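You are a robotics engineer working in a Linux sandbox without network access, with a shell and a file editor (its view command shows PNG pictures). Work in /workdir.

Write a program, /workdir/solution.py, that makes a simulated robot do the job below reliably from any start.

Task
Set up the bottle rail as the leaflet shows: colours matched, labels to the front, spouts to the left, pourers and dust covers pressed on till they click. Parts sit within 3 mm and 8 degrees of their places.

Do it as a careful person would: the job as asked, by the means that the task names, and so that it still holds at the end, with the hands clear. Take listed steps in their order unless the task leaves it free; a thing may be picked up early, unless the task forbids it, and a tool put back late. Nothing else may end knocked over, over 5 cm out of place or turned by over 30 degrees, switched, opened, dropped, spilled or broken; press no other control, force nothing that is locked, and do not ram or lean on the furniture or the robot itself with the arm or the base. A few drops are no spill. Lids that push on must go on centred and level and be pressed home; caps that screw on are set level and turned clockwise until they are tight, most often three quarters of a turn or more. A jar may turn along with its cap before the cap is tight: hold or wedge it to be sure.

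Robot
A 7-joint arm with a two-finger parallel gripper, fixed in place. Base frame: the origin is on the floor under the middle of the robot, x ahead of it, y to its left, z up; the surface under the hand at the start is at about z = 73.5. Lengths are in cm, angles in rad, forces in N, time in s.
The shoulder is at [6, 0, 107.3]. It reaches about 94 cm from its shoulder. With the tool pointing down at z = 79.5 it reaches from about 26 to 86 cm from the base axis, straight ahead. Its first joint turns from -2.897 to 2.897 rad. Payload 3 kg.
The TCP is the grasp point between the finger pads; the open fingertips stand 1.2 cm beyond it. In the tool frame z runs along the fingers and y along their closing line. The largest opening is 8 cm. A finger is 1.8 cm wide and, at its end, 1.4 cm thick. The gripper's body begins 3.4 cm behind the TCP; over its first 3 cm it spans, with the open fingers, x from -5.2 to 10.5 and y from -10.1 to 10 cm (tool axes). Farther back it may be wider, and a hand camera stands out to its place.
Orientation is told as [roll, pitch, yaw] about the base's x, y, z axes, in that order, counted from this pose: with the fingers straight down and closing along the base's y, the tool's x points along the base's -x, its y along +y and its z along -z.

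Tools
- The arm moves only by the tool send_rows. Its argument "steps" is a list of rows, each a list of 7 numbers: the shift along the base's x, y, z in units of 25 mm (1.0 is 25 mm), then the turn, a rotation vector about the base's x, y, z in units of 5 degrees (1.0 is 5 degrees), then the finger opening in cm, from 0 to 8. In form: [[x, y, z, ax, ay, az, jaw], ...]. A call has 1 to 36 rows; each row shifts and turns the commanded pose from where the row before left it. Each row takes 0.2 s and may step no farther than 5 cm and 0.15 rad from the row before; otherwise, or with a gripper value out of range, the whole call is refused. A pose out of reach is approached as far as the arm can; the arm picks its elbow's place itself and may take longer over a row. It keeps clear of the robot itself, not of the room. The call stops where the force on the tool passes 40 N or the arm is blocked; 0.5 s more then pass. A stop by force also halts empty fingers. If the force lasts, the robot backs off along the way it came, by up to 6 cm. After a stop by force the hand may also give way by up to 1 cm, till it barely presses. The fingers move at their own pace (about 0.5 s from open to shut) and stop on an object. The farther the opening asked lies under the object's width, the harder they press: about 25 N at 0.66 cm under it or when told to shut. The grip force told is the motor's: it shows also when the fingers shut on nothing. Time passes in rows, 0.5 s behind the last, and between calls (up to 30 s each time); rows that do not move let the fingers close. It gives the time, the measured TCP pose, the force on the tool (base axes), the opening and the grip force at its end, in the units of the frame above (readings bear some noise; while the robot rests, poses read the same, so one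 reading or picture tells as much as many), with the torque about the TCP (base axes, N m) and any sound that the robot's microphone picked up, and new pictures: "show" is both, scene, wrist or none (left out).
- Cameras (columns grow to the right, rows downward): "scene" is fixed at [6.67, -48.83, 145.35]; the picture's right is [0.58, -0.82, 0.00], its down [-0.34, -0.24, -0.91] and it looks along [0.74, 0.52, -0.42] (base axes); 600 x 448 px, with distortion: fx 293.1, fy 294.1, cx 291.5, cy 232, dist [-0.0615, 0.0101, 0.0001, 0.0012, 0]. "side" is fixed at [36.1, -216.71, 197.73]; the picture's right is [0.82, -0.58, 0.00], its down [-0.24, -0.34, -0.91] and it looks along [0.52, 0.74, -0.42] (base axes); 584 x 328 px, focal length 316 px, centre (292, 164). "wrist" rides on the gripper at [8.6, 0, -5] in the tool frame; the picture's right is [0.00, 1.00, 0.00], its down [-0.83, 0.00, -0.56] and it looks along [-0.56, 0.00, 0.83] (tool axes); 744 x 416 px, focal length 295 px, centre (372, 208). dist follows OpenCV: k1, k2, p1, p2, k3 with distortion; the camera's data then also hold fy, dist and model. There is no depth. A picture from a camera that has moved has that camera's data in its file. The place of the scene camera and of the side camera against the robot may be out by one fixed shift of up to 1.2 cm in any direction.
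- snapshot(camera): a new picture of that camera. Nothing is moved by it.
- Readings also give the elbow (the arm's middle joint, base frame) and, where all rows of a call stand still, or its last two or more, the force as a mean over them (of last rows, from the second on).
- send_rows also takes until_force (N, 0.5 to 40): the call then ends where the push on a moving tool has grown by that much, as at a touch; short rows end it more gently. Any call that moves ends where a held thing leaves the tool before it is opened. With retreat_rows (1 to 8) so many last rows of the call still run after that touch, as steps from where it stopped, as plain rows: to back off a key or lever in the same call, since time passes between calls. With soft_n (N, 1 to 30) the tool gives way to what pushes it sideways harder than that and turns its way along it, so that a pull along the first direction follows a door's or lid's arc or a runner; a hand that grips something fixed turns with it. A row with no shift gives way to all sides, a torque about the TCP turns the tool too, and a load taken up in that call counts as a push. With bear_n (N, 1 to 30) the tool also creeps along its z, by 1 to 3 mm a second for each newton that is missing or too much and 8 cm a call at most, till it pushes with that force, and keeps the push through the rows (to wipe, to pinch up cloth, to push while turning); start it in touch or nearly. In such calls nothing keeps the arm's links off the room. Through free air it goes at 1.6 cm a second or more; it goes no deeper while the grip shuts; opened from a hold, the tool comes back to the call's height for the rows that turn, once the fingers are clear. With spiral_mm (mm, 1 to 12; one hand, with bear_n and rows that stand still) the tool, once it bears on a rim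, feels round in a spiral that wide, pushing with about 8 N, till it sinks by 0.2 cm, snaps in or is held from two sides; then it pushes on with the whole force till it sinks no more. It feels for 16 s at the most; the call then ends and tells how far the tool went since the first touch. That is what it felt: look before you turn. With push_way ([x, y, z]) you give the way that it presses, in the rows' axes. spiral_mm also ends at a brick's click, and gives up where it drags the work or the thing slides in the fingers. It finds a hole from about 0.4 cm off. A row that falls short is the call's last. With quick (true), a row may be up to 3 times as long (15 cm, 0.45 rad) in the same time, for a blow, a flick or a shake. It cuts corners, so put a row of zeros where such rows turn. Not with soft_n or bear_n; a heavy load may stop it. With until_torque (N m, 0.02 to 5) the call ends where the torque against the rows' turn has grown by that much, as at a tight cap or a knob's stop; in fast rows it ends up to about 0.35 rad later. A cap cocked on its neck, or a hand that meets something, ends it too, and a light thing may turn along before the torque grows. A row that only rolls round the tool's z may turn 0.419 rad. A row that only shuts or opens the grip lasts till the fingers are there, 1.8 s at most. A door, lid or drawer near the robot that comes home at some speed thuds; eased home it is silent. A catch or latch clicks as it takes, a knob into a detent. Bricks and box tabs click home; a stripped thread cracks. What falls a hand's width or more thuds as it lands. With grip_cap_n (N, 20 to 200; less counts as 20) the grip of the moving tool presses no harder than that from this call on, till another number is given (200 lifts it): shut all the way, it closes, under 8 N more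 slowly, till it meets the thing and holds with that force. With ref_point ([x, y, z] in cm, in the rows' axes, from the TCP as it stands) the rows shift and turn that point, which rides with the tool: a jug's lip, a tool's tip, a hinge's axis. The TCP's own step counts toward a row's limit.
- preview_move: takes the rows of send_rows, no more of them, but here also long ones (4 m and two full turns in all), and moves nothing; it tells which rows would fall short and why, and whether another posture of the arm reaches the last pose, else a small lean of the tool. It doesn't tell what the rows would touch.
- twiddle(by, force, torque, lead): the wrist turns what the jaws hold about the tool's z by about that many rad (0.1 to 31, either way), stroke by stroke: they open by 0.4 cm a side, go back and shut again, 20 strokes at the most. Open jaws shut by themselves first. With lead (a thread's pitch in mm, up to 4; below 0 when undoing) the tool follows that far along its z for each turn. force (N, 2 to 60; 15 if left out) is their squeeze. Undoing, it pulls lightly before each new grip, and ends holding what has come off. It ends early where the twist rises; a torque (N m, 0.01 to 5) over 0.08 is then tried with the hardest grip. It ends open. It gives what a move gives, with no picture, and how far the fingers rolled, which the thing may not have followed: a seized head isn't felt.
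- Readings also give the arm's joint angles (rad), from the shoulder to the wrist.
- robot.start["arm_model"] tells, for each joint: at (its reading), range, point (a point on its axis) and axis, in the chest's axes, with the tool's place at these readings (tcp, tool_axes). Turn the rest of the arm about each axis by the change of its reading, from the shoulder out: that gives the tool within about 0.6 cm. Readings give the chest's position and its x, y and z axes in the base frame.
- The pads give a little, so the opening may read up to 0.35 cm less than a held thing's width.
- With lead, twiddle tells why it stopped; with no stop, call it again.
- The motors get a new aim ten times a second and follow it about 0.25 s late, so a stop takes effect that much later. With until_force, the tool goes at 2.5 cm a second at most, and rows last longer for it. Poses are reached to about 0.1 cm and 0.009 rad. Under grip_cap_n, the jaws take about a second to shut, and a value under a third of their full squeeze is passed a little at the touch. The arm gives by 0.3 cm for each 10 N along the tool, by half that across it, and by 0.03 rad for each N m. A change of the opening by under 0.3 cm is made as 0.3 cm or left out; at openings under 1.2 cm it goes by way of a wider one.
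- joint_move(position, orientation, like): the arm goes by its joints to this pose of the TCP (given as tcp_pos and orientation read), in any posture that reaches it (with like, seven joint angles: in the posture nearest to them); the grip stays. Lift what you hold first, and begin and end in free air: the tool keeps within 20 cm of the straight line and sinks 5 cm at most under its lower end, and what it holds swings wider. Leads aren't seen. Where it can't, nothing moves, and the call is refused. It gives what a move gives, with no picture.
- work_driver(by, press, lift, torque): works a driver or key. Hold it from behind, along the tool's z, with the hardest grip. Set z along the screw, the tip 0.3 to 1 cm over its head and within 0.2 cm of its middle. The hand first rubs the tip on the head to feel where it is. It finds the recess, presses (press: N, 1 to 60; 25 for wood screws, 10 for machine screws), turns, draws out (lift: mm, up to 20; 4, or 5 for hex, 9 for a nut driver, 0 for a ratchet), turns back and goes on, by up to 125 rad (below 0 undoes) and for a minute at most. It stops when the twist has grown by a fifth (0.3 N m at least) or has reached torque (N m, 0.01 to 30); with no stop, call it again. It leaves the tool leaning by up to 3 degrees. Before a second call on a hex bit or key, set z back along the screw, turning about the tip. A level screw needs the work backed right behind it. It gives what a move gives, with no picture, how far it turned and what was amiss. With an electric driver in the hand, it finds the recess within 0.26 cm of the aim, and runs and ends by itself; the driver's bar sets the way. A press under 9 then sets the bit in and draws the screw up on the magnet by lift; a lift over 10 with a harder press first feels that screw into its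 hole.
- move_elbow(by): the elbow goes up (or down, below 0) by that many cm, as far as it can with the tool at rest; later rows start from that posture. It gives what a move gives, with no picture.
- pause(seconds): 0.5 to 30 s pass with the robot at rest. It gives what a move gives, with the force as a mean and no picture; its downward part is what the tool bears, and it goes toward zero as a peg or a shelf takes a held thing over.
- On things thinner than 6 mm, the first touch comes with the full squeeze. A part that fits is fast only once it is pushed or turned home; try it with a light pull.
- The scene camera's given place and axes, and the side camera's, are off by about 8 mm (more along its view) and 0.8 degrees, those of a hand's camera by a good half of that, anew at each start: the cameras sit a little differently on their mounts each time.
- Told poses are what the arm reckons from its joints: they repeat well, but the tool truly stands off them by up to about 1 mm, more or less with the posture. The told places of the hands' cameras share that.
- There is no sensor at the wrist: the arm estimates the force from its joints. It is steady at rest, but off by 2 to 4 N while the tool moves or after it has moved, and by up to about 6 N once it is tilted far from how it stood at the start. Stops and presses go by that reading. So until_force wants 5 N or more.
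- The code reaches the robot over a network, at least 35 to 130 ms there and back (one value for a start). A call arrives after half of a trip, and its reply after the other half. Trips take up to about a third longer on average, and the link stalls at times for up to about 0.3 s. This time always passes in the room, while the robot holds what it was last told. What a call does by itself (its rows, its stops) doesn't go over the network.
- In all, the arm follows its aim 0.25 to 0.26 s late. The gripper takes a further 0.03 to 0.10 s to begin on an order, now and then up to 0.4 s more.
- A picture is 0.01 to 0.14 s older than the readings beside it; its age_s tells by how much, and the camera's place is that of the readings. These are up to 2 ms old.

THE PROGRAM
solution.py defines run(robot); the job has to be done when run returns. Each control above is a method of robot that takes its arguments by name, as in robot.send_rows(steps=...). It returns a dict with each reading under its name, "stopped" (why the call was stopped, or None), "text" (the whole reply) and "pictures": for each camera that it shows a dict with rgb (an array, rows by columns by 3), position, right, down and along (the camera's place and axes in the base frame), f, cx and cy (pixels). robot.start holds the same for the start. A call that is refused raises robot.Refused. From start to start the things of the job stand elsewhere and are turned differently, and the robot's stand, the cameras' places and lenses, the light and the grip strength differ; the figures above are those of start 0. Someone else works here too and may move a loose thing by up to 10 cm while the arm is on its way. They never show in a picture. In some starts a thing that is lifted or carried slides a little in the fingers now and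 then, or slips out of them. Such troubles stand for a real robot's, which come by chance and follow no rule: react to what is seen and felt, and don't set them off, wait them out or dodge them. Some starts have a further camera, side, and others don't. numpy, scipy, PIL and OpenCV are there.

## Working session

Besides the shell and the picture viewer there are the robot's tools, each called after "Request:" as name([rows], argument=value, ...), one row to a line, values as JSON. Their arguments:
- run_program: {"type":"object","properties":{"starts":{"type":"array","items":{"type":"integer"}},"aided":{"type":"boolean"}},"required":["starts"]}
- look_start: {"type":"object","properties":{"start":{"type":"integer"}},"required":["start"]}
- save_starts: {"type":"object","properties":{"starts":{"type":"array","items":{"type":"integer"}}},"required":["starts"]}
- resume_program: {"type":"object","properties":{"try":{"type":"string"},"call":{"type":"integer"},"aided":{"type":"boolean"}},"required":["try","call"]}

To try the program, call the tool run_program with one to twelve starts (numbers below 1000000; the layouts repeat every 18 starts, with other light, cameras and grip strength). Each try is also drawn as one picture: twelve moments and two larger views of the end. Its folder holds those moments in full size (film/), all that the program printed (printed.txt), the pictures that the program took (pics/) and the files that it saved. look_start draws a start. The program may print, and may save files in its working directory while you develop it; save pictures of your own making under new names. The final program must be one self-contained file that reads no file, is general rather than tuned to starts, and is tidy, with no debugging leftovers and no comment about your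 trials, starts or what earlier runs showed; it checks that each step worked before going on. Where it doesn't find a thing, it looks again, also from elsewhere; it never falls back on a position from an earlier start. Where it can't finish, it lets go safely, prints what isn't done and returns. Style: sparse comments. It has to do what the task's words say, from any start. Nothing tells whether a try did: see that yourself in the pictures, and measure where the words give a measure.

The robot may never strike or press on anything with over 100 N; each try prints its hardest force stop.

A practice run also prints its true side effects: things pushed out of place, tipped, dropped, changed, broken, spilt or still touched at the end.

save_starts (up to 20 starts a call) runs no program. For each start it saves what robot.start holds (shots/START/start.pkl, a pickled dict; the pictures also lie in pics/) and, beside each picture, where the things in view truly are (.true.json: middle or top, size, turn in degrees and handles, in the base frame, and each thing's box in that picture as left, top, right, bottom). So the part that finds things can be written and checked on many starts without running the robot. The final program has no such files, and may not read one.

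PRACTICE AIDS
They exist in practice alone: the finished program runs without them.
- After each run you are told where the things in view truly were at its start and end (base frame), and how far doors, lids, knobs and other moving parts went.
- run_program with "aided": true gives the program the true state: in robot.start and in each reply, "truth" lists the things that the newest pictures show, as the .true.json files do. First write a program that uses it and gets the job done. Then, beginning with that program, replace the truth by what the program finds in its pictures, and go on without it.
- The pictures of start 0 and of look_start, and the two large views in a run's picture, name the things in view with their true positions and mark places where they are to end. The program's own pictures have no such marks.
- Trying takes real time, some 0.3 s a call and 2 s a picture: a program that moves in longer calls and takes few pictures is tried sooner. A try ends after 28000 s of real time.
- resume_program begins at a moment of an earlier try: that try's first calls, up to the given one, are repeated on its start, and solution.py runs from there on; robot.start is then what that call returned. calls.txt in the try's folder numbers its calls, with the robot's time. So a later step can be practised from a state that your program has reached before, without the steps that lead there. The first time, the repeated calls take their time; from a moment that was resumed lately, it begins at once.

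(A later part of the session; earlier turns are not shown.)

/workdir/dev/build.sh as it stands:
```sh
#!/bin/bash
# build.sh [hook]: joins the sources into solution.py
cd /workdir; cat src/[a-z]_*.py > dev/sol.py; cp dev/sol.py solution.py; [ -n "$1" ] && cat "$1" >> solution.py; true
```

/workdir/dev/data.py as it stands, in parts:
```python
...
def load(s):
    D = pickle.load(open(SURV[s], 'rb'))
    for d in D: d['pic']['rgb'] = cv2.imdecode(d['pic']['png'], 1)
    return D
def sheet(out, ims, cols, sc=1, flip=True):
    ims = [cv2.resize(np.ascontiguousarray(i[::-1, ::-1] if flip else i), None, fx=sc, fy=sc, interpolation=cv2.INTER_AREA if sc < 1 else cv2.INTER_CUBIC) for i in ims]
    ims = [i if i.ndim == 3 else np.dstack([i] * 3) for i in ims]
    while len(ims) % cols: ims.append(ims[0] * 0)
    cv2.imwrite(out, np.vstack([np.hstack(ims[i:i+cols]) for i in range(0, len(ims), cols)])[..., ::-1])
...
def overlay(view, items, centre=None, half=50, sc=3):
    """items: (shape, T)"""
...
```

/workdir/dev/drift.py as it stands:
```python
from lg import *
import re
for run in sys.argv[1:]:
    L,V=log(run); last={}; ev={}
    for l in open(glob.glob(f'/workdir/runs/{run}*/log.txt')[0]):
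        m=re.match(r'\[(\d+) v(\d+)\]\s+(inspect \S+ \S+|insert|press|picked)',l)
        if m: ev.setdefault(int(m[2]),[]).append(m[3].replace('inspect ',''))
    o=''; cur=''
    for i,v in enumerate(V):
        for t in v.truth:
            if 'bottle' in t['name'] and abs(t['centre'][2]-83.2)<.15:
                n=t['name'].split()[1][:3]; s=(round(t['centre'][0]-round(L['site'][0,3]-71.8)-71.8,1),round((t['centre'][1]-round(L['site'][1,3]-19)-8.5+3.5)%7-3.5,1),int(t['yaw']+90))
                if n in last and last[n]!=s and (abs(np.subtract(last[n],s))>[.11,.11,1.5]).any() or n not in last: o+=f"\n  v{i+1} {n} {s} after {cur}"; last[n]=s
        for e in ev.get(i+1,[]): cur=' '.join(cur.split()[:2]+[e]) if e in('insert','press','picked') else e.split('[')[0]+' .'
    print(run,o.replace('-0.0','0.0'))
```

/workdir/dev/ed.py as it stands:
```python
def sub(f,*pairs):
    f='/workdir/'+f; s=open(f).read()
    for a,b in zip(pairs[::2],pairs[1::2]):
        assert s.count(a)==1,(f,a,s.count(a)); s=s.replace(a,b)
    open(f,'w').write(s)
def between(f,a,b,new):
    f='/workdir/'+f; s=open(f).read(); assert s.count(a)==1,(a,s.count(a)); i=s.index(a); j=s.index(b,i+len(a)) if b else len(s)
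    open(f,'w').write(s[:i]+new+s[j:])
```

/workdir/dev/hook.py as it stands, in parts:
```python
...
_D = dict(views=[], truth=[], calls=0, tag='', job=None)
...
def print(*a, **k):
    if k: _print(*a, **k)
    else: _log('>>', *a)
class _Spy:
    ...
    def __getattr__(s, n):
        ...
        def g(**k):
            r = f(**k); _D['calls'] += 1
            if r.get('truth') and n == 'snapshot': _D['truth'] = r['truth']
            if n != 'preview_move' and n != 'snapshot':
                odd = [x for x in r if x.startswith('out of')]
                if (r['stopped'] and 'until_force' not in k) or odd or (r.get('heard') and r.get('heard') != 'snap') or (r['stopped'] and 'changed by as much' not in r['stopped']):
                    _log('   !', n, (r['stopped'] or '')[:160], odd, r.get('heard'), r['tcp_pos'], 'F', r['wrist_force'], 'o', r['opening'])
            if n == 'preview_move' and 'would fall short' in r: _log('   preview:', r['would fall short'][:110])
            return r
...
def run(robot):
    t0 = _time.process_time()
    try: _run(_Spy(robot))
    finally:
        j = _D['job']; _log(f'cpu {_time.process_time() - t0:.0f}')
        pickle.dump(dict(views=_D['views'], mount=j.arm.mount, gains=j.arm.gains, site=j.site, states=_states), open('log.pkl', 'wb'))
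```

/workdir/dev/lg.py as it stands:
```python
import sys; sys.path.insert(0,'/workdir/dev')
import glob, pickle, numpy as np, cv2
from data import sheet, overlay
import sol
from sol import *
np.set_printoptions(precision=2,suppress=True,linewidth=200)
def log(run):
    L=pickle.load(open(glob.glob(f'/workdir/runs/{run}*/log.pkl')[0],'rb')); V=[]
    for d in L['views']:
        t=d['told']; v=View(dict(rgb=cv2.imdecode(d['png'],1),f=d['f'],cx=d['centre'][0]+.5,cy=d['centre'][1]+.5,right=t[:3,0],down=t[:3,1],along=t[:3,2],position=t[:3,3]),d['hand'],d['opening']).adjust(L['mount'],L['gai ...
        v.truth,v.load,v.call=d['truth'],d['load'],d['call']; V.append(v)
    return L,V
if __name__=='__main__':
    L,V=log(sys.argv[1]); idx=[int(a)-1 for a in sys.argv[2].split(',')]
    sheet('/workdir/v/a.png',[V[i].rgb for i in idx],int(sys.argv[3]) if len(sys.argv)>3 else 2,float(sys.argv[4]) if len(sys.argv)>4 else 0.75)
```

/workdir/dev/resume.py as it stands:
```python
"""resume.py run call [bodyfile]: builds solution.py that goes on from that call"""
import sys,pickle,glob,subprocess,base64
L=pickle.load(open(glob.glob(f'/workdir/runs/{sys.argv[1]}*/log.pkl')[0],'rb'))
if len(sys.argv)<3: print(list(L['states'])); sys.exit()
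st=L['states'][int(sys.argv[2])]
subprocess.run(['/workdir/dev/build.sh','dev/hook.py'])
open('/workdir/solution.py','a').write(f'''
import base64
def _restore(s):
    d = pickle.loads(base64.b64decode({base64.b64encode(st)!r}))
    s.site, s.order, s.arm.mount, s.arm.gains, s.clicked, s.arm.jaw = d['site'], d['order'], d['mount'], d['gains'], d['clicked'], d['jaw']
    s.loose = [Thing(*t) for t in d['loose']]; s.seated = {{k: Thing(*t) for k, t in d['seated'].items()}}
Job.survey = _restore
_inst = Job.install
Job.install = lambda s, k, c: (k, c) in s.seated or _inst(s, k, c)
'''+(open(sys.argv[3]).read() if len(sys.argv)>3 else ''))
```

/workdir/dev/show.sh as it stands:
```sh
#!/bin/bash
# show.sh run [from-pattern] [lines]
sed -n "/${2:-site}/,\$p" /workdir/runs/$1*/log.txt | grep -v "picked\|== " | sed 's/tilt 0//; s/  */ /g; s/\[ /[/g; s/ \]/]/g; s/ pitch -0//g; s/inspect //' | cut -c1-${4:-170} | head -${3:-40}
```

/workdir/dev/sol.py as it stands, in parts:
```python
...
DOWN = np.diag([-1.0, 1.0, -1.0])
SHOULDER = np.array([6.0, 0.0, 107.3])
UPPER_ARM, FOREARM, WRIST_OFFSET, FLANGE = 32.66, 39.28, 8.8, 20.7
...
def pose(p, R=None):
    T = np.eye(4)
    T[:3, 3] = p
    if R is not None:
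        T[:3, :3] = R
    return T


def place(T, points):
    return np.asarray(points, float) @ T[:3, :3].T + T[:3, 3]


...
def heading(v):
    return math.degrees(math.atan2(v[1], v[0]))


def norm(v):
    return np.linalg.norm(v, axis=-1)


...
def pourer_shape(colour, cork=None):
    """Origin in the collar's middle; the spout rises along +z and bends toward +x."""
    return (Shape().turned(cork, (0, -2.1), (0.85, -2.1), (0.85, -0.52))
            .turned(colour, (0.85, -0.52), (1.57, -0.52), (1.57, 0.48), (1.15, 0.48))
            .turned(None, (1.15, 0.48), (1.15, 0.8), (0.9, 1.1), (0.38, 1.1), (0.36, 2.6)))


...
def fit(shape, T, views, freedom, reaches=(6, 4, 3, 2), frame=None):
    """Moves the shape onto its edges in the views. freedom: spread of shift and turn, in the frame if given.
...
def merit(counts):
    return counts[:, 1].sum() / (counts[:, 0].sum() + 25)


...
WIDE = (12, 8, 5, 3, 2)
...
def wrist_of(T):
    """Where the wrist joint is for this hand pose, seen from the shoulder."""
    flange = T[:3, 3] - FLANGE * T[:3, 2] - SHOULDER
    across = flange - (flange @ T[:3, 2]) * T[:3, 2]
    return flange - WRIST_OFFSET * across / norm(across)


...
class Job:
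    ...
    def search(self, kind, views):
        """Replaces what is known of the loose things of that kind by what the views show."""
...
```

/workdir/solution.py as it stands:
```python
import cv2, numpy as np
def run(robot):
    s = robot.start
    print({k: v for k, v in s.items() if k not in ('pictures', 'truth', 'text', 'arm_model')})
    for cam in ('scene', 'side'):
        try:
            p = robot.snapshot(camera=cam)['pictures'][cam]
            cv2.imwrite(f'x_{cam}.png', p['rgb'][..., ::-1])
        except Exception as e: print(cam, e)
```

Request:
resume_program(try="017_start5", call=547, aided=true)

```text
start 5: the program ran to its end; ended at 861 s after 2 calls; force stops 0; side effects: house pourer tequila is still touched; picture: runs/018_start5/film.png
truly, at the start (base frame, cm): house gin bottle middle [69.0, -23.0, 82.6], turned -78.0 degrees; green neck ring middle [61.6, 26.8, 75.0], turned -113.0 degrees; house rum bottle middle [60.5, -18.0, 82.6], turned -110.0 degrees; red neck ring middle [68.6, 44.8, 75.0], turned -114.0 degrees; house vodka bottle middle [69.0, -13.0, 82.6], turned -65.0 degrees; blue neck ring middle [69.3, 27.6, 75.0], turned -98.0 degrees; house tequila bottle middle [60.5, -28.0, 82.6], turned -98.0 degrees; yellow neck ring middle [59.4, 36.3, 75.0], turned 5.0 degrees; green pourer middle [52.5, 37.0, 78.2], turned -50.0 degrees; dust cover middle [51.0, -2.0, 76.9], turned -90.0 degrees; red pourer middle [51.0, 22.0, 78.2], turned -150.0 degrees; dust cover middle [49.3, -7.5, 75.9], turned 1.0 degrees; blue pourer middle [52.5, 44.5, 78.2], turned -70.0 degrees; dust cover middle [50.8, -17.7, 75.9], turned 0.0 degrees; yellow pourer middle [52.5, 29.5, 78.2], turned -15.0 degrees;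 dust cover middle [50.8, -24.8, 75.9], turned -128.0 degrees
truly, at the end (base frame, cm): house gin bottle middle [71.8, 19.4, 83.2], turned -90.0 degrees; green neck ring middle [71.8, 19.5, 88.3], turned -24.0 degrees; house rum bottle middle [71.8, 12.6, 83.2], turned -90.0 degrees; red neck ring middle [71.8, 12.6, 88.3], turned -115.0 degrees; house vodka bottle middle [71.9, 5.5, 83.2], turned -90.0 degrees; blue neck ring middle [71.8, 5.5, 88.3], turned 13.0 degrees; house tequila bottle middle [72.0, -1.5, 83.2], turned -90.0 degrees; yellow neck ring middle [72.0, -1.5, 88.4], turned -66.0 degrees; green pourer middle [71.8, 19.4, 93.5], turned -90.0 degrees; dust cover middle [71.8, 19.4, 95.0], turned -122.0 degrees; red pourer middle [71.8, 12.6, 93.5], turned -89.0 degrees; dust cover middle [58.4, -11.4, 75.9], turned 79.0 degrees; blue pourer middle [71.9, 5.5, 93.5], turned -91.0 degrees; dust cover middle [50.8, -17.7, 75.9], turned 0.0 degrees; yellow pourer middle [72.0, -1.5, 93.5], turned -92.0 degrees; dust cover middle [50.8, -24.8, 75.9], turned -128.0 degrees
{'stopped': 'stopped in row 2: the arm was blocked (forearm on something outside); the commanded pose is now the measured one', 'clock': 860.5, 'tcp_pos': [60.09, -11.8, 82.16], 'orientation': [0.014, 0.714, -0.244], 'wrist_force': [-1.7, -0.3, -1.4], 'torque': [0.26, -0.2, 0.08], 'opening': 4.6, 'finger_force': 0.1, 'joint angles': [-2.69, -1.093, 2.211, 1.473, 0.668, 1.728, -0.394], 'elbow': [36.2, 7.29, 117.53], "joints allow a turn about the tool's z of": [2.618, -3.316], 'the forearm leant on something, up to 44 N': '', 'chest position': [-0.01, 0.01, 107.3], 'chest axes': [[1.0, 0.0, 0.0001], [0.0, 1.0, 0.0], [-0.0001, 0.0, 1.0]], 'hardest press of base, trunk or arm so far':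 '44 N', 'stops so far': 1, 'stopped in row 2': 'the arm was blocked (forearm on something outside); the commanded pose is now the measured one'}
```

```bash
cd /workdir/dev; python - <<'E'
from ed import *
sub('dev/hook.py', "            if n != 'preview_move' and n != 'snapshot':\n", "            if n != 'preview_move' and n != 'snapshot':\n                _D.setdefault('joints', []).append([_D['calls'], *r['tcp_pos'], *r['orientation'], *r['joint angles'], *r['elbow']])\n",
 "odd = [x for x in r if x.startswith('out of')]", "odd = [x for x in r if x.startswith('out of') or 'leant' in x]",
 "states=_states)", "states=_states, joints=np.array(_D.get('joints', [])))")
E
cd ..; dev/build.sh dev/hook.py; python - <<'E'
import pickle,glob
s=pickle.load(open('/workdir/shots/0/start.pkl','rb'))
print(s['arm_model'])
E
```

```text
{'at': [0.30473, -0.34627, 0.01082, 2.4747, 0.00401, 1.01299, 0.31259], 'range': [[-2.86234, 2.86234], [-1.72788, 1.72788], [-2.86234, 2.86234], [0.10472, 3.03687], [-2.86234, 2.86234], [-0.57596, 3.12414], [-3.64774, 2.07694]], 'point': [[6.0, 0.0, 0.0], [6.0, 0.0, 0.0], [-4.23, -3.22, 29.72], [3.15, -0.8, 32.52], [38.29, 10.59, 19.2], [38.29, 10.59, 19.2], [46.67, 13.3, 8.5]], 'axis': [[0.0, 0.0, 1.0], [-0.3001, 0.9539, 0.0], [-0.3237, -0.1019, 0.9406], [-0.3098, 0.9508, -0.0037], [0.8074, 0.261, -0.5292], [-0.3077, 0.9515, -0.0002], [0.0002, -0.0002, -1.0]], 'slides': [False, False, False, False, False, False, False], 'tcp': [46.67, 13.3, -1.5], 'tool_axes': [[-1.0, -0.0003, -0.0002], [-0.0003, 1.0, -0.0002], [0.0002, -0.0002, -1.0]]}
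```

Request:
run_program(starts=[4,14], aided=true)

```text
start 4: the program ran to its end; ended at 1118 s after 692 calls; force stops 0; side effects: none; picture: runs/019_start4/film.png
truly, at the start (base frame, cm): house gin bottle middle [68.4, -13.8, 82.6], turned -161.0 degrees; green neck ring middle [62.7, 51.8, 75.0], turned -21.0 degrees; house rum bottle middle [59.2, -8.5, 82.6], turned -165.0 degrees; red neck ring middle [69.6, 53.1, 75.0], turned 65.0 degrees; house vodka bottle middle [69.0, -3.0, 82.6], turned -65.0 degrees; blue neck ring middle [68.5, 40.0, 75.0], turned -90.0 degrees; house tequila bottle middle [60.3, -18.8, 82.6], turned 78.0 degrees; yellow neck ring middle [59.5, 33.3, 75.0], turned 2.0 degrees; green pourer middle [52.5, 47.0, 78.2], turned -50.0 degrees; dust cover middle [51.0, 8.0, 76.9], turned -90.0 degrees; red pourer middle [51.0, 32.0, 78.2], turned -150.0 degrees; dust cover middle [51.0, 1.0, 76.9], turned -90.0 degrees; blue pourer middle [53.0, 59.3, 76.0], turned 45.0 degrees; dust cover middle [51.0, -6.0, 76.9], turned -90.0 degrees; yellow pourer middle [52.5, 39.5, 78.2], turned -15.0 degrees; dust cover middle [50.1, -13.3, 75.9], turned 127.0 degrees
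truly, at the end (base frame, cm): house gin bottle middle [71.9, 29.5, 83.2], turned -89.0 degrees; green neck ring middle [71.8, 29.4, 88.3], turned -21.0 degrees; house rum bottle middle [72.0, 22.6, 83.2], turned -90.0 degrees; red neck ring middle [72.1, 22.6, 88.3], turned 75.0 degrees; house vodka bottle middle [71.9, 15.6, 83.2], turned -33.0 degrees; blue neck ring middle [71.9, 15.6, 88.3], turned -44.0 degrees; house tequila bottle middle [71.9, 8.7, 83.2], turned -89.0 degrees; yellow neck ring middle [71.8, 8.8, 88.3], turned -91.0 degrees; green pourer middle [71.9, 29.5, 93.5], turned -91.0 degrees; dust cover middle [71.9, 29.5, 95.0], turned -99.0 degrees; red pourer middle [72.0, 22.6, 93.5], turned -90.0 degrees; dust cover middle [71.9, 8.7, 95.0], turned 6.0 degrees; blue pourer middle [71.9, 15.6, 93.5], turned -89.0 degrees; dust cover middle [72.0, 22.6, 95.0], turned -119.0 degrees; yellow pourer middle [71.9, 8.7, 93.5], turned -91.0 degrees; dust cover middle [71.9, 15.6, 95.0], turned -169.0 degrees

start 14: the program ran to its end; ended at 1349 s after 838 calls; force stops 0; side effects: none; picture: runs/019_start14/film.png
truly, at the start (base frame, cm): house gin bottle middle [69.0, -13.0, 82.6], turned -78.0 degrees; green neck ring middle [58.6, 33.1, 75.0], turned -162.0 degrees; house rum bottle middle [60.5, -8.0, 82.6], turned -110.0 degrees; red neck ring middle [68.8, 55.0, 75.0], turned 54.0 degrees; house vodka bottle middle [70.7, -4.7, 82.6], turned -97.0 degrees; blue neck ring middle [73.8, 42.5, 75.0], turned -33.0 degrees; house tequila bottle middle [60.5, -18.0, 82.6], turned -98.0 degrees; yellow neck ring middle [61.0, 48.0, 75.0], turned -90.0 degrees; green pourer middle [59.1, 43.4, 76.0], turned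 -35.0 degrees; dust cover middle [51.0, 8.0, 76.9], turned -90.0 degrees; red pourer middle [51.0, 32.0, 78.2], turned -150.0 degrees; dust cover middle [51.0, 1.0, 76.9], turned -90.0 degrees; blue pourer middle [52.5, 54.5, 78.2], turned -70.0 degrees; dust cover middle [52.6, -4.8, 75.9], turned 165.0 degrees; yellow pourer middle [52.5, 39.5, 78.2], turned -15.0 degrees; dust cover middle [51.0, -13.0, 76.9], turned -90.0 degrees
truly, at the end (base frame, cm): house gin bottle middle [71.7, 29.6, 83.2], turned -91.0 degrees; green neck ring middle [71.6, 29.5, 88.3], turned 109.0 degrees; house rum bottle middle [71.8, 22.5, 83.2], turned -90.0 degrees; red neck ring middle [71.7, 22.5, 88.3], turned 34.0 degrees; house vodka bottle middle [71.9, 15.5, 83.2], turned -91.0 degrees; blue neck ring middle [71.9, 15.5, 88.3], turned -23.0 degrees; house tequila bottle middle [71.9, 8.4, 83.2], turned -91.0 degrees; yellow neck ring middle [71.9, 8.4, 88.3], turned -120.0 degrees; green pourer middle [85.7, 26.7, 75.1], turned -60.0 degrees; dust cover middle [51.0, 8.0, 76.9], turned -90.0 degrees; red pourer middle [71.8, 22.5, 93.5], turned -87.0 degrees; dust cover middle [51.0, 1.0, 76.9], turned -90.0 degrees; blue pourer middle [71.9, 15.5, 93.5], turned -91.0 degrees; dust cover middle [52.6, -4.8, 75.9], turned 165.0 degrees; yellow pourer middle [71.9, 8.4, 93.5], turned -88.0 degrees; dust cover middle [51.0, -13.0, 76.9], turned -90.0 degrees
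```

```bash
cd /workdir; grep -n ">>\|  !" runs/019_start*/log.txt | cut -c1-230 | head -30; echo; dev/show.sh 019_start4 "blue pourer" 24 220; echo; dev/show.sh 019_start14 "inspect green pourer" 16 260
```

```text
runs/019_start14/log.txt:104:[566 v113] >> green pourer: it does not go in
runs/019_start14/log.txt:105:[567 v113]    ! send_rows  [] thud [71.1, 29.39, 95.33] F [-1.7, 3.4, 0.3] o 4.58
runs/019_start14/log.txt:108:[620 v139] >> green pourer: it is not in sight
runs/019_start14/log.txt:111:[674 v165] >> green pourer: it is not in sight
runs/019_start14/log.txt:114:[728 v191] >> green pourer: it is not in sight
runs/019_start14/log.txt:117:[782 v217] >> green pourer: it is not in sight
runs/019_start14/log.txt:120:[836 v243] >> green pourer: it is not in sight
runs/019_start14/log.txt:122:[838 v243] >> Not done: green pourer
runs/019_start4/log.txt:119:[566 v117]    ! send_rows stopped in row 4: the held thing left the tool; the commanded pose is now the measured one [] None [50.85, 0.96, 87.5] F [-0.2, -0.4, -2.1] o 0.0
runs/019_start4/log.txt:120:[566 v117] >> red cover: the arm was stopped on its way

[442 v97] blue pourer [54. 58.26 76.02] 136L m0.62 err [-0.08 -0. 0.02] tilt 90
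[442 v97] plan None
[443 v97] plan [53.72 57.85 78.35] yaw 56 pitch 12 open 2.5 -> [58.71 -0.49 78.35] yaw -81 pitch 12
[462 v100] blue pourer [58.69 -1.08 76.02] 7L m0.65 err [-0.02 0.01 0.02] tilt 90
[463 v100] plan [58.92 -1.05 76.28] yaw 7 pitch -42 open 4.8 -> [71.53 15.51 92.17] yaw 0 pitch 48
[476 v102] load err [-0.16 -0.1 -0.02] tilt 1 dyaw -33 | moved [0.16 -0. -0.05] [-0.2 0.3 0.1] m0.42
[480 v102] insert 92.55(-1,-0,-1)
[488 v105] blue pourer [71.81 15.54 91.94] 34 m0.36 err [-0.09 0.04 -0.16] dyaw -1
[489 v105] plan [71.69 15.46 94.49] yaw 34 open 2.6 -> [71.79 15.36 94.49] yaw 90
[513 v109] blue pourer [71.75 15.62 91.94] 91 m0.40 err [-0.05 0.02 -0.06] dyaw 0
[517 v111] cover [50.89 7.88 74.42] 0 m0.47 err [-0.11 -0.12 0.07] 
[518 v111] plan [50.89 7.88 78.02] yaw 30 open 4.8 -> [71.82 29.47 96.12] yaw 20
[531 v113] load err [-0.11 -0. -0.11] | moved [0.01 -0. 0.09] [0.3 -0.5 -0.1] m0.58
[537 v113] insert 98.25(-1,0,-1) 97.16(0,0,-1) 96.23*(-0,-0,1)
[545 v113] press True 96.21(-0,-2,5) 96.18(-2,-2,8) 96.16(-2,-2,16) 96.08(-3,-1,18)
[549 v114] cover [71.75 29.47 92.46] -10 m0.39 err [-0.15 -0.03 0.01] 
[553 v116] cover [50.93 0.95 74.42] 0 m0.59 err [-0.07 -0.05 0.07] 
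[554 v116] plan [50.93 0.95 78.02] yaw 30 open 4.8 -> [71.87 22.59 96.12] yaw 30
[566 v117] ! send_rows stopped in row 4: the held thing left the tool; the commanded pose is now the measured one [] None [50.85, 0.96, 87.5] F [-0.2, -0.4, -2.1] o 0.0
[566 v117] >> red cover: the arm was stopped on its way
[572 v119] cover [50.86 -6.11 74.42] 0 m0.56 err [-0.14 -0.11 0.07] 
[573 v119] plan [50.86 -6.11 78.02] yaw 60 open 4.8 -> [71.87 22.59 96.12] yaw 30
[586 v121] load err [-0.08 -0.09 -0.07] | moved [0.02 0. 0.08] [-0.3 -0.4 0.1] m0.61
[591 v121] insert 98.18(0,-1,0) 97.12(-0,-1,0) 96.09*(-2,-1,-1)

[448 v108] green pourer [59.99 42.5 75.96] 80L m0.42 err [-0.14 0.58 0.46] tilt 114
[448 v108] plan None
[449 v108] plan [59.99 42.5 76.31] yaw 80 open 4.8 -> [58.68 -9.04 76.31] yaw -10
[468 v111] green pourer [58.95 -8.78 75.96] -34L m0.49 err [0.4 -0.31 0.46] tilt 114
[469 v111] plan [59.16 -8.92 76.21] yaw -34 pitch -45 open 4.8 -> [71.47 29.58 92.13] yaw -10 pitch 45
[481 v113] load err [-0.45 -0.1 0.45] tilt 23 | moved [0. 0. 0.] [-0. 0. -0.] m0.22
[566 v113] >> green pourer: it does not go in
[567 v113] ! send_rows [] thud [71.1, 29.39, 95.33] F [-1.7, 3.4, 0.3] o 4.58
[586 v122] search pourer 
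[620 v139] search pourer 
[620 v139] >> green pourer: it is not in sight
[640 v148] search pourer 
[674 v165] search pourer 
[674 v165] >> green pourer: it is not in sight
[694 v174] search pourer 
[728 v191] search pourer 
```

```bash
cd /workdir/dev; cat > jo.py <<'E'
from lg import *
import matplotlib; matplotlib.use('Agg'); import matplotlib.pyplot as plt
runs=sys.argv[1:]
fig,ax=plt.subplots(2,len(runs),figsize=(13,7),squeeze=False)
for k,run in enumerate(runs):
    J=pickle.load(open(glob.glob(f'/workdir/runs/{run}*/log.pkl')[0],'rb'))['joints']
    for i in (0,1,2,4): ax[0,k].plot(J[:,0],J[:,7+i],label=f'j{i+1}')
    sw=[]
    for r in J:
        T=pose(r[1:4],Rot.from_euler('xyz',r[4:7]).as_matrix()@DOWN); w=wrist_of(T); e=r[14:17]-SHOULDER
        u=w/norm(w); left=np.cross(Z,u); left/=norm(left); up=np.cross(u,left)
        sw.append((math.degrees(math.atan2(e@left,e@up)),heading(w),norm(w-e)-FOREARM))
    sw=np.array(sw); ax[1,k].plot(J[:,0],sw[:,0],label='swivel'); ax[1,k].plot(J[:,0],sw[:,1],label='heading'); ax[1,k].plot(J[:,0],sw[:,2]*10,label='err x10')
    ax[0,k].legend(); ax[1,k].legend(); ax[0,k].grid(); ax[1,k].grid()
plt.tight_layout(); plt.savefig('/workdir/v/a.png',dpi=80)
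E
python jo.py 019_start4 019_start14
```

```text
Traceback (most recent call last):
  File "/workdir/dev/jo.py", line 2, in <module>
    import matplotlib; matplotlib.use('Agg'); import matplotlib.pyplot as plt
    ^^^^^^^^^^^^^^^^^
ModuleNotFoundError: No module named 'matplotlib'
```

View /workdir/v/a.png

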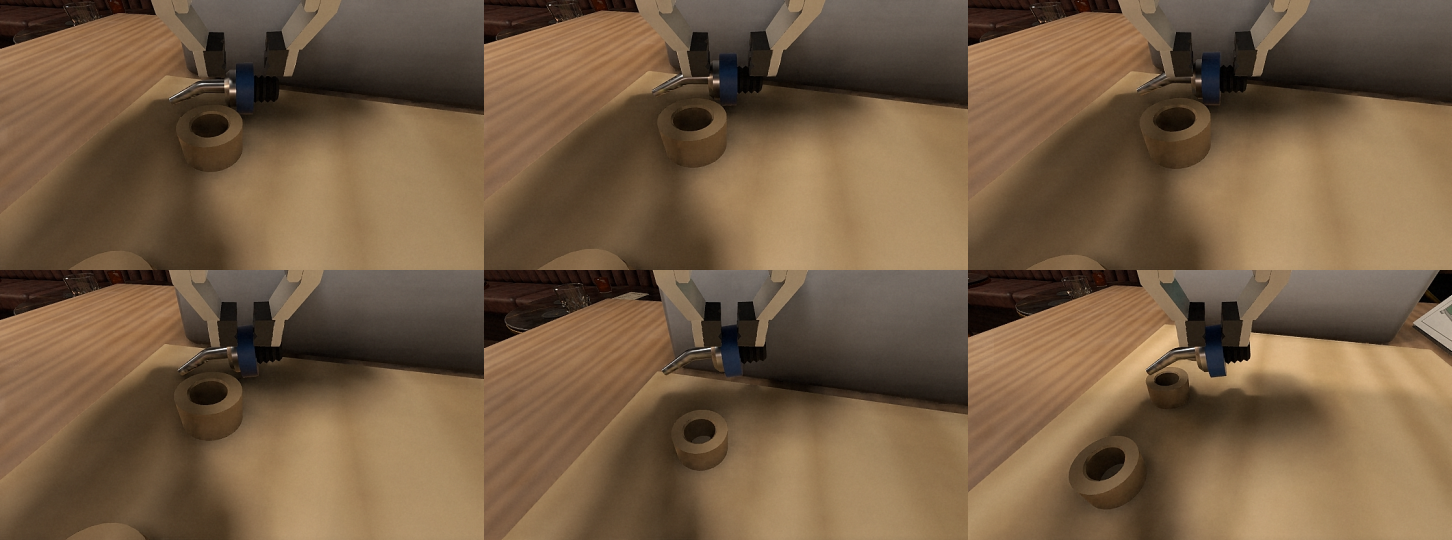

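```bash
cd /workdir/dev; cat > jo.py <<'E'
from lg import *
for run in sys.argv[1:]:
    J=pickle.load(open(glob.glob(f'/workdir/runs/{run}*/log.pkl')[0],'rb'))['joints']
    sw=[]
    for r in J:
        T=pose(r[1:4],Rot.from_euler('xyz',r[4:7]).as_matrix()@DOWN); w=wrist_of(T); e=r[14:17]-SHOULDER
        u=w/norm(w); left=np.cross(Z,u); left/=norm(left); up=np.cross(u,left)
        sw.append((math.degrees(math.atan2(e@left,e@up)),heading(w),norm(w-e)-FOREARM))
    sw=np.array(sw); print(run,'swivel range',sw[:,0].min().round(),sw[:,0].max().round(),'j1',J[:,7].min(),J[:,7].max(),'j3',J[:,9].min(),J[:,9].max(),'err',sw[:,2].min().round(1),sw[:,2].max().round(1))
    print(' '.join(f'{int(r[0])}:h{s[1]:.0f}s{s[0]:.0f}j{r[7]:.1f}' for r,s in list(zip(J,sw))[::14]))
E
python jo.py 019_start4 019_start14
```

```text
019_start4 swivel range -48.0 50.0 j1 -2.496 0.852 j3 -0.456 2.478 err -0.1 1.6
1:h23s-1j0.4 29:h15s-0j0.3 51:h-9s3j0.0 71:h-19s-3j-0.6 87:h7s-6j-0.0 107:h-13s-5j-0.4 127:h-3s-10j-0.4 143:h14s-14j-0.1 163:h32s-32j-0.0 178:h8s-7j-0.3 198:h24s-25j-0.0 217:h33s-34j0.2 236:h40s-34j0.4 252:h18s-29j-0.3 271:h36s-21j0.0 291:h19s-30j-0.3 305:h19s-32j-0.3 326:h45s-39j0.1 341:h24s-34j-0.1 360:h24s-35j-0.1 377:h40s-23j0.0 396:h7s-31j-0.6 415:h7s-31j-0.6 429:h7s-31j-0.6 450:h50s-33j0.4 468:h1s-20j-0.3 483:h13s-33j-0.5 502:h13s-30j-0.4 523:h10s19j-2.0 538:h24s37j-2.1 557:h1s-20j-1.0 574:h-8s14j-2.4 590:h19s46j-2.1 609:h-3s45j-2.3 624:h17s50j-1.4 641:h13s49j-2.0 664:h1s39j-1.8 679:h8s34j-2.2
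019_start14 swivel range -48.0 7.0 j1 -1.145 0.721 j3 -0.185 1.22 err -0.1 1.2
1:h22s-2j0.1 29:h15s-5j-0.0 51:h-8s-4j-0.4 72:h-18s-2j-0.4 87:h-1s-4j-0.4 108:h24s-17j0.1 128:h-4s-7j-0.3 145:h32s-14j0.2 164:h24s-19j0.1 183:h41s-29j0.4 203:h39s-38j0.4 220:h35s-37j0.3 238:h11s-21j-0.4 257:h35s-19j0.1 277:h19s-27j-0.2 291:h19s-28j-0.2 312:h40s-39j-0.1 328:h7s-38j-0.7 346:h7s-29j-0.6 363:h50s-30j0.4 382:h13s-29j-0.4 401:h13s-29j-0.4 415:h13s-29j-0.4 441:h31s-45j-0.2 461:h-10s-20j-0.8 479:h-16s-26j-0.7 494:h30s-14j0.1 508:h29s-13j0.1 522:h29s-13j0.1 536:h30s-13j0.2 550:h30s-13j0.2 564:h29s-12j0.2 587:h18s-1j-0.5 615:h-12s5j-0.6 641:h18s-0j-0.5 669:h-12s5j-0.6 695:h18s-0j-0.5 723:h-12s5j-0.6 749:h18s-1j-0.5 777:h-12s5j-0.6 803:h18s-1j-0.5 831:h-12s5j-0.6
```

```bash
cd /workdir/dev; cat > hist.py <<'E'
from lg import *
L,V=log(sys.argv[1]); last=None
for i,v in enumerate(V):
    for t in v.truth:
        if sys.argv[2] in t['name']:
            s=(tuple(t['centre']),t['tilt'],t['yaw'])
            if s!=last: print(i+1,v.call,s,v.hand[:3,3]); last=s
E
python hist.py 019_start14 "green pourer"; python hist.py 019_start4 "blue pourer"; python hist.py 019_start4 vodka;  python hist.py 017_start16 "blue pourer"; grep -n "v6[0-9]\]\|v7[0-9]\]" ../runs/019_start14/log.txt | grep "inspect\|plan" | cut -c1-150 | head
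```

```text
1 2 ((59.1, 43.4, 76.0), 90, -35.0) [59.94 19.02 99.97]
51 186 ((60.4, 43.4, 75.5), 114, -165.0) [71.79  8.36 94.29]
110 466 ((59.8, -9.3, 75.5), 114, 127.0) [57.96 -8.95 85.1 ]
113 481 ((72.2, 29.7, 96.0), 23, 0.0) [71.53 29.62 95.18]
114 570 ((85.7, 26.7, 75.1), 90, -60.0) [ 57.67  16.99 105.42]
1 2 ((53.0, 59.3, 76.0), 90, 45.0) [59.97 19.1  99.93]
99 460 ((60.2, -0.9, 76.0), 90, -81.0) [58.01 -0.96 85.11]
102 476 ((71.8, 15.5, 96.5), 1, -147.0) [71.52 15.47 95.28]
103 484 ((71.9, 15.5, 93.6), 0, -145.0) [ 72.31  14.81 101.17]
107 509 ((71.8, 15.6, 93.5), 0, -89.0) [ 72.33  14.76 101.14]
129 648 ((71.9, 15.6, 93.5), 0, -89.0) [ 64.54  15.48 104.13]
1 2 ((69.0, -3.0, 82.6), 0, -65.0) [59.97 19.1  99.93]
40 138 ((71.7, 15.5, 88.9), 0, -89.0) [71.79 15.51 95.27]
41 146 ((71.8, 15.5, 83.2), 0, -89.0) [64.05  9.54 95.39]
103 484 ((72.0, 15.5, 83.2), 0, -89.0) [ 72.31  14.81 101.17]
107 509 ((71.8, 15.6, 83.2), 0, -33.0) [ 72.33  14.76 101.14]
129 648 ((71.9, 15.6, 83.2), 0, -33.0) [ 64.54  15.48 104.13]
1 2 ((52.9, 58.4, 76.0), 90, -64.0) [59.94 19.02 99.92]
22 54 ((53.4, 58.6, 76.0), 90, 25.0) [71.51 22.36 95.1 ]
102 476 ((62.3, -6.6, 76.0), 90, -125.0) [60.75 -5.01 85.04]
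105 492 ((71.5, 15.5, 96.5), 1, -169.0) [71.2  15.45 95.17]
106 500 ((71.6, 15.5, 93.6), 0, -168.0) [ 72.16  14.63 101.11]
110 525 ((71.7, 15.6, 93.6), 0, -88.0) [ 72.13  14.68 101.09]
114 553 ((71.7, 15.5, 93.5), 0, -90.0) [ 72.19  14.61 101.11]
136 699 ((71.7, 15.6, 93.5), 0, -90.0) [ 64.36  15.49 104.06]
59:[243 v62] inspect blue ring [71.6  15.46 88.34] 10 m0.58 err [-0.1  -0.04  0.04] tilt 0
61:[247 v64] inspect red pourer [51.   31.97 76.66] 30 m0.56 err [-0.   -0.03 -0.04] tilt 0 dyaw -0
62:[248 v64]   plan [50.87 31.9  79.21] yaw 30 pitch -0 open 2.6 -> [71.71 22.37 94.43] yaw 90 pitch -0
66:[273 v69] inspect red pourer [71.71 22.6  91.88] 87 m0.41 err [-0.09  0.1  -0.22] tilt 0 dyaw -3
67:[274 v69]   plan [71.7  22.45 94.43] yaw 87 pitch -0 open 2.6 -> [71.71 22.37 94.43] yaw 90 pitch -0
70:[302 v73] inspect red pourer [71.74 22.55 91.88] 87 m0.43 err [-0.06  0.05 -0.12] tilt 0 dyaw -6
72:[306 v75] inspect yellow pourer [52.5  39.46 76.66] 168 m0.63 err [-0.   -0.04 -0.04] tilt 0 dyaw 3
73:[307 v75]   plan [52.65 39.43 79.21] yaw 168 pitch -0 open 2.6 -> [71.75  8.27 94.43] yaw 90 pitch -0
```

```bash
cd /workdir/dev; python drift.py 017_start1/ 017_start16 019_start4 019_start14 017_start5 | cut -c1-90
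```

```text
Traceback (most recent call last):
  File "/workdir/dev/drift.py", line 4, in <module>
    L,V=log(run); last={}; ev={}
        ~~~^^^^^
  File "/workdir/dev/lg.py", line 8, in log
    L=pickle.load(open(glob.glob(f'/workdir/runs/{run}*/log.pkl')[0],'rb')); V=[]
                       ~~~~~~~~~~~~~~~~~~~~~~~~~~~~~~~~~~~~~~~~~~^^^
IndexError: list index out of range
```

```bash
cd /workdir/dev; sed -i "s#glob.glob(f'/workdir/runs/{run}\*/#glob.glob(f'/workdir/runs/{run}/#" lg.py drift.py jo.py resume.py; sed -i 's#runs/$1\*/#runs/$1/#' show.sh; python drift.py 017_start1 017_start16 019_start4 019_start14 017_start5 | cut -c1-70 | pr -2 -t -w 150
```

```text
017_start1								     v29 teq (0.0, 0.1, 1) after yellow bottle insert
  v30 rum (0.0, 0.0, 0) after red bottle insert				     v35 gin (0.1, 0.0, 0) after green bottle insert
  v36 teq (0.0, 0.0, -2) after yellow bottle insert			     v41 vod (0.0, 0.0, 1) after blue bottle insert
  v42 vod (0.0, 0.0, 3) after blue bottle insert			     v103 vod (0.2, 0.0, 1) after blue pourer insert
  v48 gin (-0.1, -0.1, 0) after green bottle insert			     v107 vod (0.0, 0.1, 57) after blue pourer picked
  v78 rum (0.1, -0.1, 4) after red pourer press				   019_start14
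  v89 teq (0.0, -0.1, 1) after yellow pourer press			     v23 rum (0.0, 0.0, 0) after red bottle insert
  v100 gin (0.0, -0.2, 2) after green pourer press			     v29 teq (0.0, 0.0, -1) after yellow bottle insert
017_start16								     v35 gin (0.0, 0.1, -1) after green bottle insert
  v23 rum (0.1, 0.1, 2) after red bottle insert				     v41 vod (0.0, 0.0, 0) after blue bottle insert
  v29 teq (0.0, -0.1, -2) after yellow bottle insert			   017_start5
  v35 vod (0.1, 0.1, 7) after blue bottle insert			     v23 teq (0.0, 0.0, 0) after yellow bottle insert
  v38 vod (-0.1, 0.0, 1) after blue bottle picked			     v29 rum (0.0, 0.1, 0) after red bottle insert
  v44 gin (-0.1, 0.0, 0) after green bottle insert			     v35 vod (-0.1, 0.0, 1) after blue bottle insert
  v70 rum (-0.2, 0.1, 2) after red pourer insert			     v41 gin (0.0, 0.0, 0) after green bottle insert
  v144 teq (-0.2, -0.1, -2) after cover . insert			     v82 teq (0.2, 0.0, 0) after yellow pourer press
019_start4								     v104 vod (0.1, 0.0, 0) after blue pourer press
  v23 rum (0.1, 0.1, 0) after red bottle insert
```

```bash
cd /workdir; grep -h -A1 "inspect .* ring \[[67][0-9.]* *5" runs/01[4-9]*/log.txt | grep -v "^--" | sed 's/  */ /g' | cut -c1-150; echo; python - <<'E'
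import glob,re,collections,numpy as np
S=collections.defaultdict(list)
for f in glob.glob('/workdir/runs/01[5-9]*/log.txt'):
    kind=None
    for l in open(f):
        m=re.search(r'inspect (?:\w+ )?(bottle|ring|pourer|cover) \[\s*(\S+)\s+(\S+)\s+(\S+)\s*\] (-?\d+)(L?) m(\S+)',l)
        if m:
            kind=m[1]+m[6]; z=float(m[4]); S[kind+(' rail' if z>80 or m[1]=='bottle' and z>74.7 else '')].append(float(m[7]))
        m=re.search(r' load .* m(\S+)',l)
        if m: S['load '+kind].append(float(m[1]))
for k,v in sorted(S.items()): print(k,len(v),np.percentile(v,[0,10,50,100]).round(2))
E
```

```text
[202 v54] inspect red ring [70.79 59.21 74.91] 0 m0.82 err [-0.01 0.01 -0.09] tilt 0
[203 v54] plan [70.56 59.01 75.98] yaw 42 pitch 31 open 5.6 -> [71.84 27.16 89.28] yaw 112 pitch 31
[224 v57] inspect red ring [71.58 27.57 88.28] 70 m0.61 err [-0.12 -0.03 -0.02] tilt 0
[224 v57] == ring red True
[228 v59] inspect green ring [67.5 46.65 74.91] 0 m0.82 err [ 0. -0.05 -0.09] tilt 0
[229 v59] plan [67.5 46.65 75.69] yaw 48 pitch -0 open 5.6 -> [71.73 34.45 88.99] yaw 48 pitch -0
[250 v62] inspect green ring [71.57 34.36 88.26] -0 m0.53 err [-0.13 -0.14 -0.04] tilt 0
[250 v62] == ring green True
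[176 v49] inspect blue ring [69.35 27.62 75.01] 0 m0.89 err [0.05 0.02 0.01] tilt 0
[177 v49] plan [69.34 27.63 75.93] yaw -60 pitch 10 open 5.6 -> [71.8 5.66 89.23] yaw 50 pitch 10
[198 v52] inspect blue ring [71.62 5.62 88.43] 110 m0.60 err [-0.08 0.02 0.13] tilt 0
[198 v52] == ring blue True
[202 v54] inspect red ring [68.65 44.81 75.01] 0 m0.81 err [0.05 0.01 0.01] tilt 0
[203 v54] plan [68.65 44.81 75.79] yaw 42 pitch -0 open 5.6 -> [71.76 12.56 89.09] yaw 42 pitch -0
[228 v59] inspect green ring [61.65 26.82 75.01] 0 m0.90 err [0.05 0.02 0.01] tilt 0
[229 v59] plan [61.65 26.82 75.79] yaw -48 pitch -0 open 5.6 -> [71.8 19.69 89.09] yaw 42 pitch -0
[224 v59] inspect red ring [71.59 51.36 75.02] 0 m0.93 err [-0.01 0.06 0.02] tilt 0
[225 v59] plan [71.58 51.33 76.04] yaw 78 pitch 20 open 5.6 -> [71.8 22.57 89.34] yaw 58 pitch 20
[150 v44] inspect yellow ring [62.77 51.37 75.01] 0 m0.88 err [ 0.07 -0.13 0.01] tilt 0
[151 v44] plan [62.77 51.37 75.79] yaw 48 pitch -0 open 5.6 -> [71.88 8.39 89.09] yaw 38 pitch -0
[174 v49] inspect green ring [66.03 59.65 75.01] 0 m0.92 err [ 0.03 -0.15 0.01] tilt 0
[175 v49] plan [66.02 59.62 76.02] yaw 78 pitch 20 open 5.6 -> [71.85 29.43 89.32] yaw 58 pitch 20
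[198 v54] inspect red ring [70.57 49.71 75.01] 0 m0.81 err [ 0.07 -0.09 0.01] tilt 0
[199 v54] plan [70.55 49.71 75.92] yaw 12 pitch 10 open 5.6 -> [71.93 22.32 89.22] yaw 102 pitch 10
[229 v68] inspect red ring [66.45 53.26 75.01] 0 m0.91 err [ 0.05 -0.14 0.01] tilt 0
[230 v68] plan [66.43 53.26 75.92] yaw 12 pitch 10 open 5.6 -> [71.93 22.32 89.22] yaw 102 pitch 10
[176 v51] inspect yellow ring [66.45 32.86 74.9 ] 0 m0.83 err [ 0.05 -0.04 -0.1 ] tilt 0
[177 v51] plan [66.45 32.86 75.68] yaw 108 pitch -0 open 5.6 -> [76.89 3.39 88.98] yaw 48 pitch -0
[200 v56] inspect blue ring [66.95 19.65 74.9 ] 0 m0.92 err [ 0.05 -0.05 -0.1 ] tilt 0
[201 v56] plan [66.95 19.65 75.68] yaw 24 pitch -0 open 5.6 -> [76.87 10.43 88.98] yaw 44 pitch -0
[226 v61] inspect green ring [67.46 50.78 74.9 ] 0 m0.93 err [ 0.06 -0.02 -0.1 ] tilt 0
[227 v61] plan [67.46 50.78 75.68] yaw 48 pitch -0 open 5.6 -> [76.78 24.37 88.98] yaw 48 pitch -0
[228 v63] inspect red ring [62.35 18.98 74.93] 0 m0.90 err [ 0.05 -0.12 -0.07] tilt 0
[229 v63] plan [62.35 18.98 75.71] yaw 0 pitch -0 open 5.6 -> [71.82 22.45 89.01] yaw 90 pitch -0
[251 v68] inspect green ring [63.43 59.29 74.93] 0 m0.91 err [ 0.13 -0.11 -0.07] tilt 0
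[252 v68] plan [63.42 59.26 75.94] yaw 78 pitch 20 open 5.6 -> [71.85 29.46 89.24] yaw 58 pitch 20
[271 v71] inspect green ring [71.85 29.43 88.31] -20 m0.46 err [ 0.05 -0.17 0.01] tilt 0
[271 v71] == ring green True
[275 v73] inspect blue ring [74.32 55.55 74.93] 0 m0.91 err [ 0.12 -0.05 -0.07] tilt 0
[276 v73] plan [73.8 55.25 76. ] yaw 210 pitch -30 open 5.6 -> [72.61 15.42 89.3 ] yaw -0 pitch -30
[312 v85] inspect blue ring [74.37 55.84 74.93] 0 m0.83 err [ 0.17 -0.06 -0.07] tilt 0
[313 v85] plan [73.87 55.47 76. ] yaw 36 pitch 31 open 5.6 -> [71.86 14.82 89.3 ] yaw 76 pitch 31
[252 v62] inspect red ring [75.39 53.45 74.95] 0 m0.76 err [-0.11 -0.05 -0.05] tilt 0
[253 v62] plan [75.13 53.3 76.02] yaw 30 pitch 31 open 5.6 -> [71.78 22.27 89.32] yaw 110 pitch 31
[274 v65] inspect red ring [71.58 22.61 88.31] 80 m0.61 err [-0.22 -0.09 0.01] tilt 0
[274 v65] == ring red True
[244 v62] inspect blue ring [71.71 5.57 88.44] 110 m0.54 err [-0.09 -0.03 0.14] tilt 0
[244 v62] == ring blue True
[198 v54] inspect red ring [68.77 54.96 74.96] 0 m0.86 err [-0.03 -0.04 -0.04] tilt 0
[199 v54] plan [68.76 54.93 75.98] yaw 78 pitch 20 open 5.6 -> [71.7 22.49 89.28] yaw 58 pitch 20
[179 v47] inspect yellow ring [71.59 8.72 88.57] -90 m0.57 err [-0.21 0.02 0.27] tilt 0
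[179 v47] == ring yellow True
[183 v49] inspect green ring [62.64 51.84 75.02] 0 m0.83 err [-0.06 0.04 0.02] tilt 0
[184 v49] plan [62.64 51.84 75.8 ] yaw 48 pitch -0 open 5.6 -> [71.82 29.47 89.1 ] yaw 48 pitch -0
[208 v54] inspect blue ring [68.45 40.03 75.02] 0 m0.92 err [-0.05 0.03 0.02] tilt 0
[209 v54] plan [68.45 40.03 75.8 ] yaw 60 pitch -0 open 5.6 -> [71.79 15.51 89.1 ] yaw 50 pitch -0
[234 v59] inspect red ring [69.55 53.14 75.02] 0 m0.94 err [-0.05 0.04 0.02] tilt 0
[235 v59] plan [69.53 53.13 75.94] yaw 36 pitch 10 open 5.6 -> [71.85 22.58 89.24] yaw 46 pitch 10

bottle 35 [0.44 0.71 0.83 0.86]
bottle rail 33 [0.73 0.78 0.83 0.9 ]
cover 17 [0.47 0.53 0.58 0.77]
cover rail 26 [0.31 0.36 0.41 0.47]
coverL 14 [0.36 0.39 0.44 0.59]
load bottle 32 [0.56 0.65 0.79 0.86]
load cover 16 [0.53 0.56 0.6  0.67]
load coverL 5 [0.31 0.34 0.4  0.44]
load pourer 24 [0.33 0.46 0.5  0.6 ]
load pourerL 7 [0.2  0.21 0.27 0.42]
load ring 32 [0.46 0.64 0.79 0.88]
pourer 25 [0.49 0.52 0.57 0.68]
pourer rail 61 [0.33 0.35 0.41 0.5 ]
pourerL 16 [0.32 0.43 0.62 0.69]
ring 34 [0.63 0.81 0.9  0.94]
ring rail 32 [0.45 0.48 0.58 0.66]
```

```bash
cd /workdir/dev; cat t4.py | head -40; grep -n "def overlay" -A14 data.py; grep -h -B2 " load " ../runs/01[5-9]*/log.txt | grep -A2 "pourer.*L m" | grep load | cut -c1-150
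```

```text
from lg import *
N=dict(green='gin',red='rum',blue='vodka',yellow='tequila')
ims=[]
for run in sys.argv[1:]:
  L,V=log(run)
  for i,v in enumerate(V):
    if not v.load: continue
    k,c,H=v.load; sh={'pourer':pourer_shape(c,'dark'),'cover':cover_shape(None,None)}.get(k) or Thing(k,c,H).shape
    T0=v.hand@H
    T,cn=fit(sh,T0,[v],(0.3,0.08,0.3,3,3,3 if k=='bottle' else 0),(24,16,12,8,5,3,2,2),v.hand)
    name={'bottle':N.get(c),'ring':f'{c} neck','pourer':f'{c} pourer','cover':'cover'}[k]; zc=dict(bottle=8.25,ring=0,pourer=1.5,cover=2.55)[k]
    t=min([t for t in v.truth if name in t['name']],key=lambda t:norm(place(T,(0,0,zc))-t['centre']))
    d=np.linalg.inv(v.hand)@T@np.linalg.inv(T0)@v.hand
    print(run,i+1,k,c,'before',place(T0,(0,0,zc))-t['centre'],'after',place(T,(0,0,zc))-t['centre'],'tilt',t['tilt'],'fit shift',d[:3,3],'turn',Rot.from_matrix(d[:3,:3]).as_rotvec(degrees=True),f'm{merit(cn):.2f}')
    ims.append(overlay(v,[(sh,T)],place(T,(0,0,zc*0.8)),100,2))
sheet('/workdir/v/a.png',ims,5,0.75)
48:def overlay(view, items, centre=None, half=50, sc=3):
49-    """items: (shape, T)"""
50-    import sol
51-    uv = view.px(centre if centre is not None else items[0][1][:3, 3]).clip(-500, 1500); x0, y0 = int(uv[0] - half), int(uv[1] - half)
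52-    M = np.array([[sc, 0, -(x0 - 0.5) * sc - 0.5], [0, sc, -(y0 - 0.5) * sc - 0.5]], float)
53-    im = cv2.warpAffine(view.rgb, M, (2 * half * sc, 2 * half * sc), flags=cv2.INTER_CUBIC)
54-    for shape, T in items:
55-        for tone, P, uv, n in sol.outline(shape, T, view):
56-            sh, cl = sol.find_edges(view, tone, uv, n, 2)
57-            for q, a, b in list(zip(uv, sh, cl))[::2]:
58-                q = M @ [*q, 1]; cv2.circle(im, (int(q[0] * 16), int(q[1] * 16)), 12, (255, 0, 255) if abs(a) < 1.2 and b > 0.26 else (0, 255, 255), -1, cv2.LINE_AA, 4)
59-    return im
60-def tones(v):
61-    im = np.zeros(v.rgb.shape) + v.rgb.mean(2, keepdims=True) * 0.3
62-    for n, c in dict(green=(0, 255, 0), red=(255, 0, 0), blue=(0, 60, 255), yellow=(255, 255, 0)).items(): im += v.map(n)[..., None] * c
```

```bash
cd /workdir/dev; cat > t5.py <<'E'
from lg import *
ims=[]
for run in ('015_start0','015_start9','017_start16','019_start4','019_start14','017_start13'):
  L,V=log(run)
  for i,v in enumerate(V):
    if not v.load or v.load[0]!='pourer' or v.load[2][2,2]<-0.9: continue
    k,c,H=v.load; sh=pourer_shape(c,'dark'); T0=v.hand@H
    t=[t for t in v.truth if f'{c} pourer' in t['name']][0]
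    T,cn=fit(sh,T0,[v],(0.3,0.08,0.3,3,3,3),(24,16)+WIDE,v.hand)
    print(run,i+1,c,place(T0,(0,0,1.5))-t['centre'],place(T,(0,0,1.5))-t['centre'],t['tilt'],f'{merit(cn):.2f}')
    ims.append(overlay(v,[(sh,T)],T0[:3,3],80,2))
sheet('/workdir/v/a.png',ims,4,1)
E
python t5.py
```

```text
015_start0 114 blue [-0.07  0.05  0.03] [-0.18  0.04 -0.02] 0 0.42
015_start9 105 blue [0.02 0.07 0.03] [0.07 0.16 0.02] 0 0.27
015_start9 123 yellow [0.04 0.13 0.08] [-0.11  0.08 -0.16] 1 0.42
017_start16 105 blue [ 0.   -0.07 -0.06] [ 0.02 -0.08  0.01] 1 0.25
019_start4 102 blue [-0.03 -0.1   0.07] [-0.16 -0.1  -0.02] 1 0.42
019_start14 113 green [-0.45 -0.1   0.45] [-0.45 -0.11  0.37] 23 0.22
017_start13 129 green [-0.51 -0.08  0.52] [-0.44 -0.09  0.4 ] 24 0.20
```

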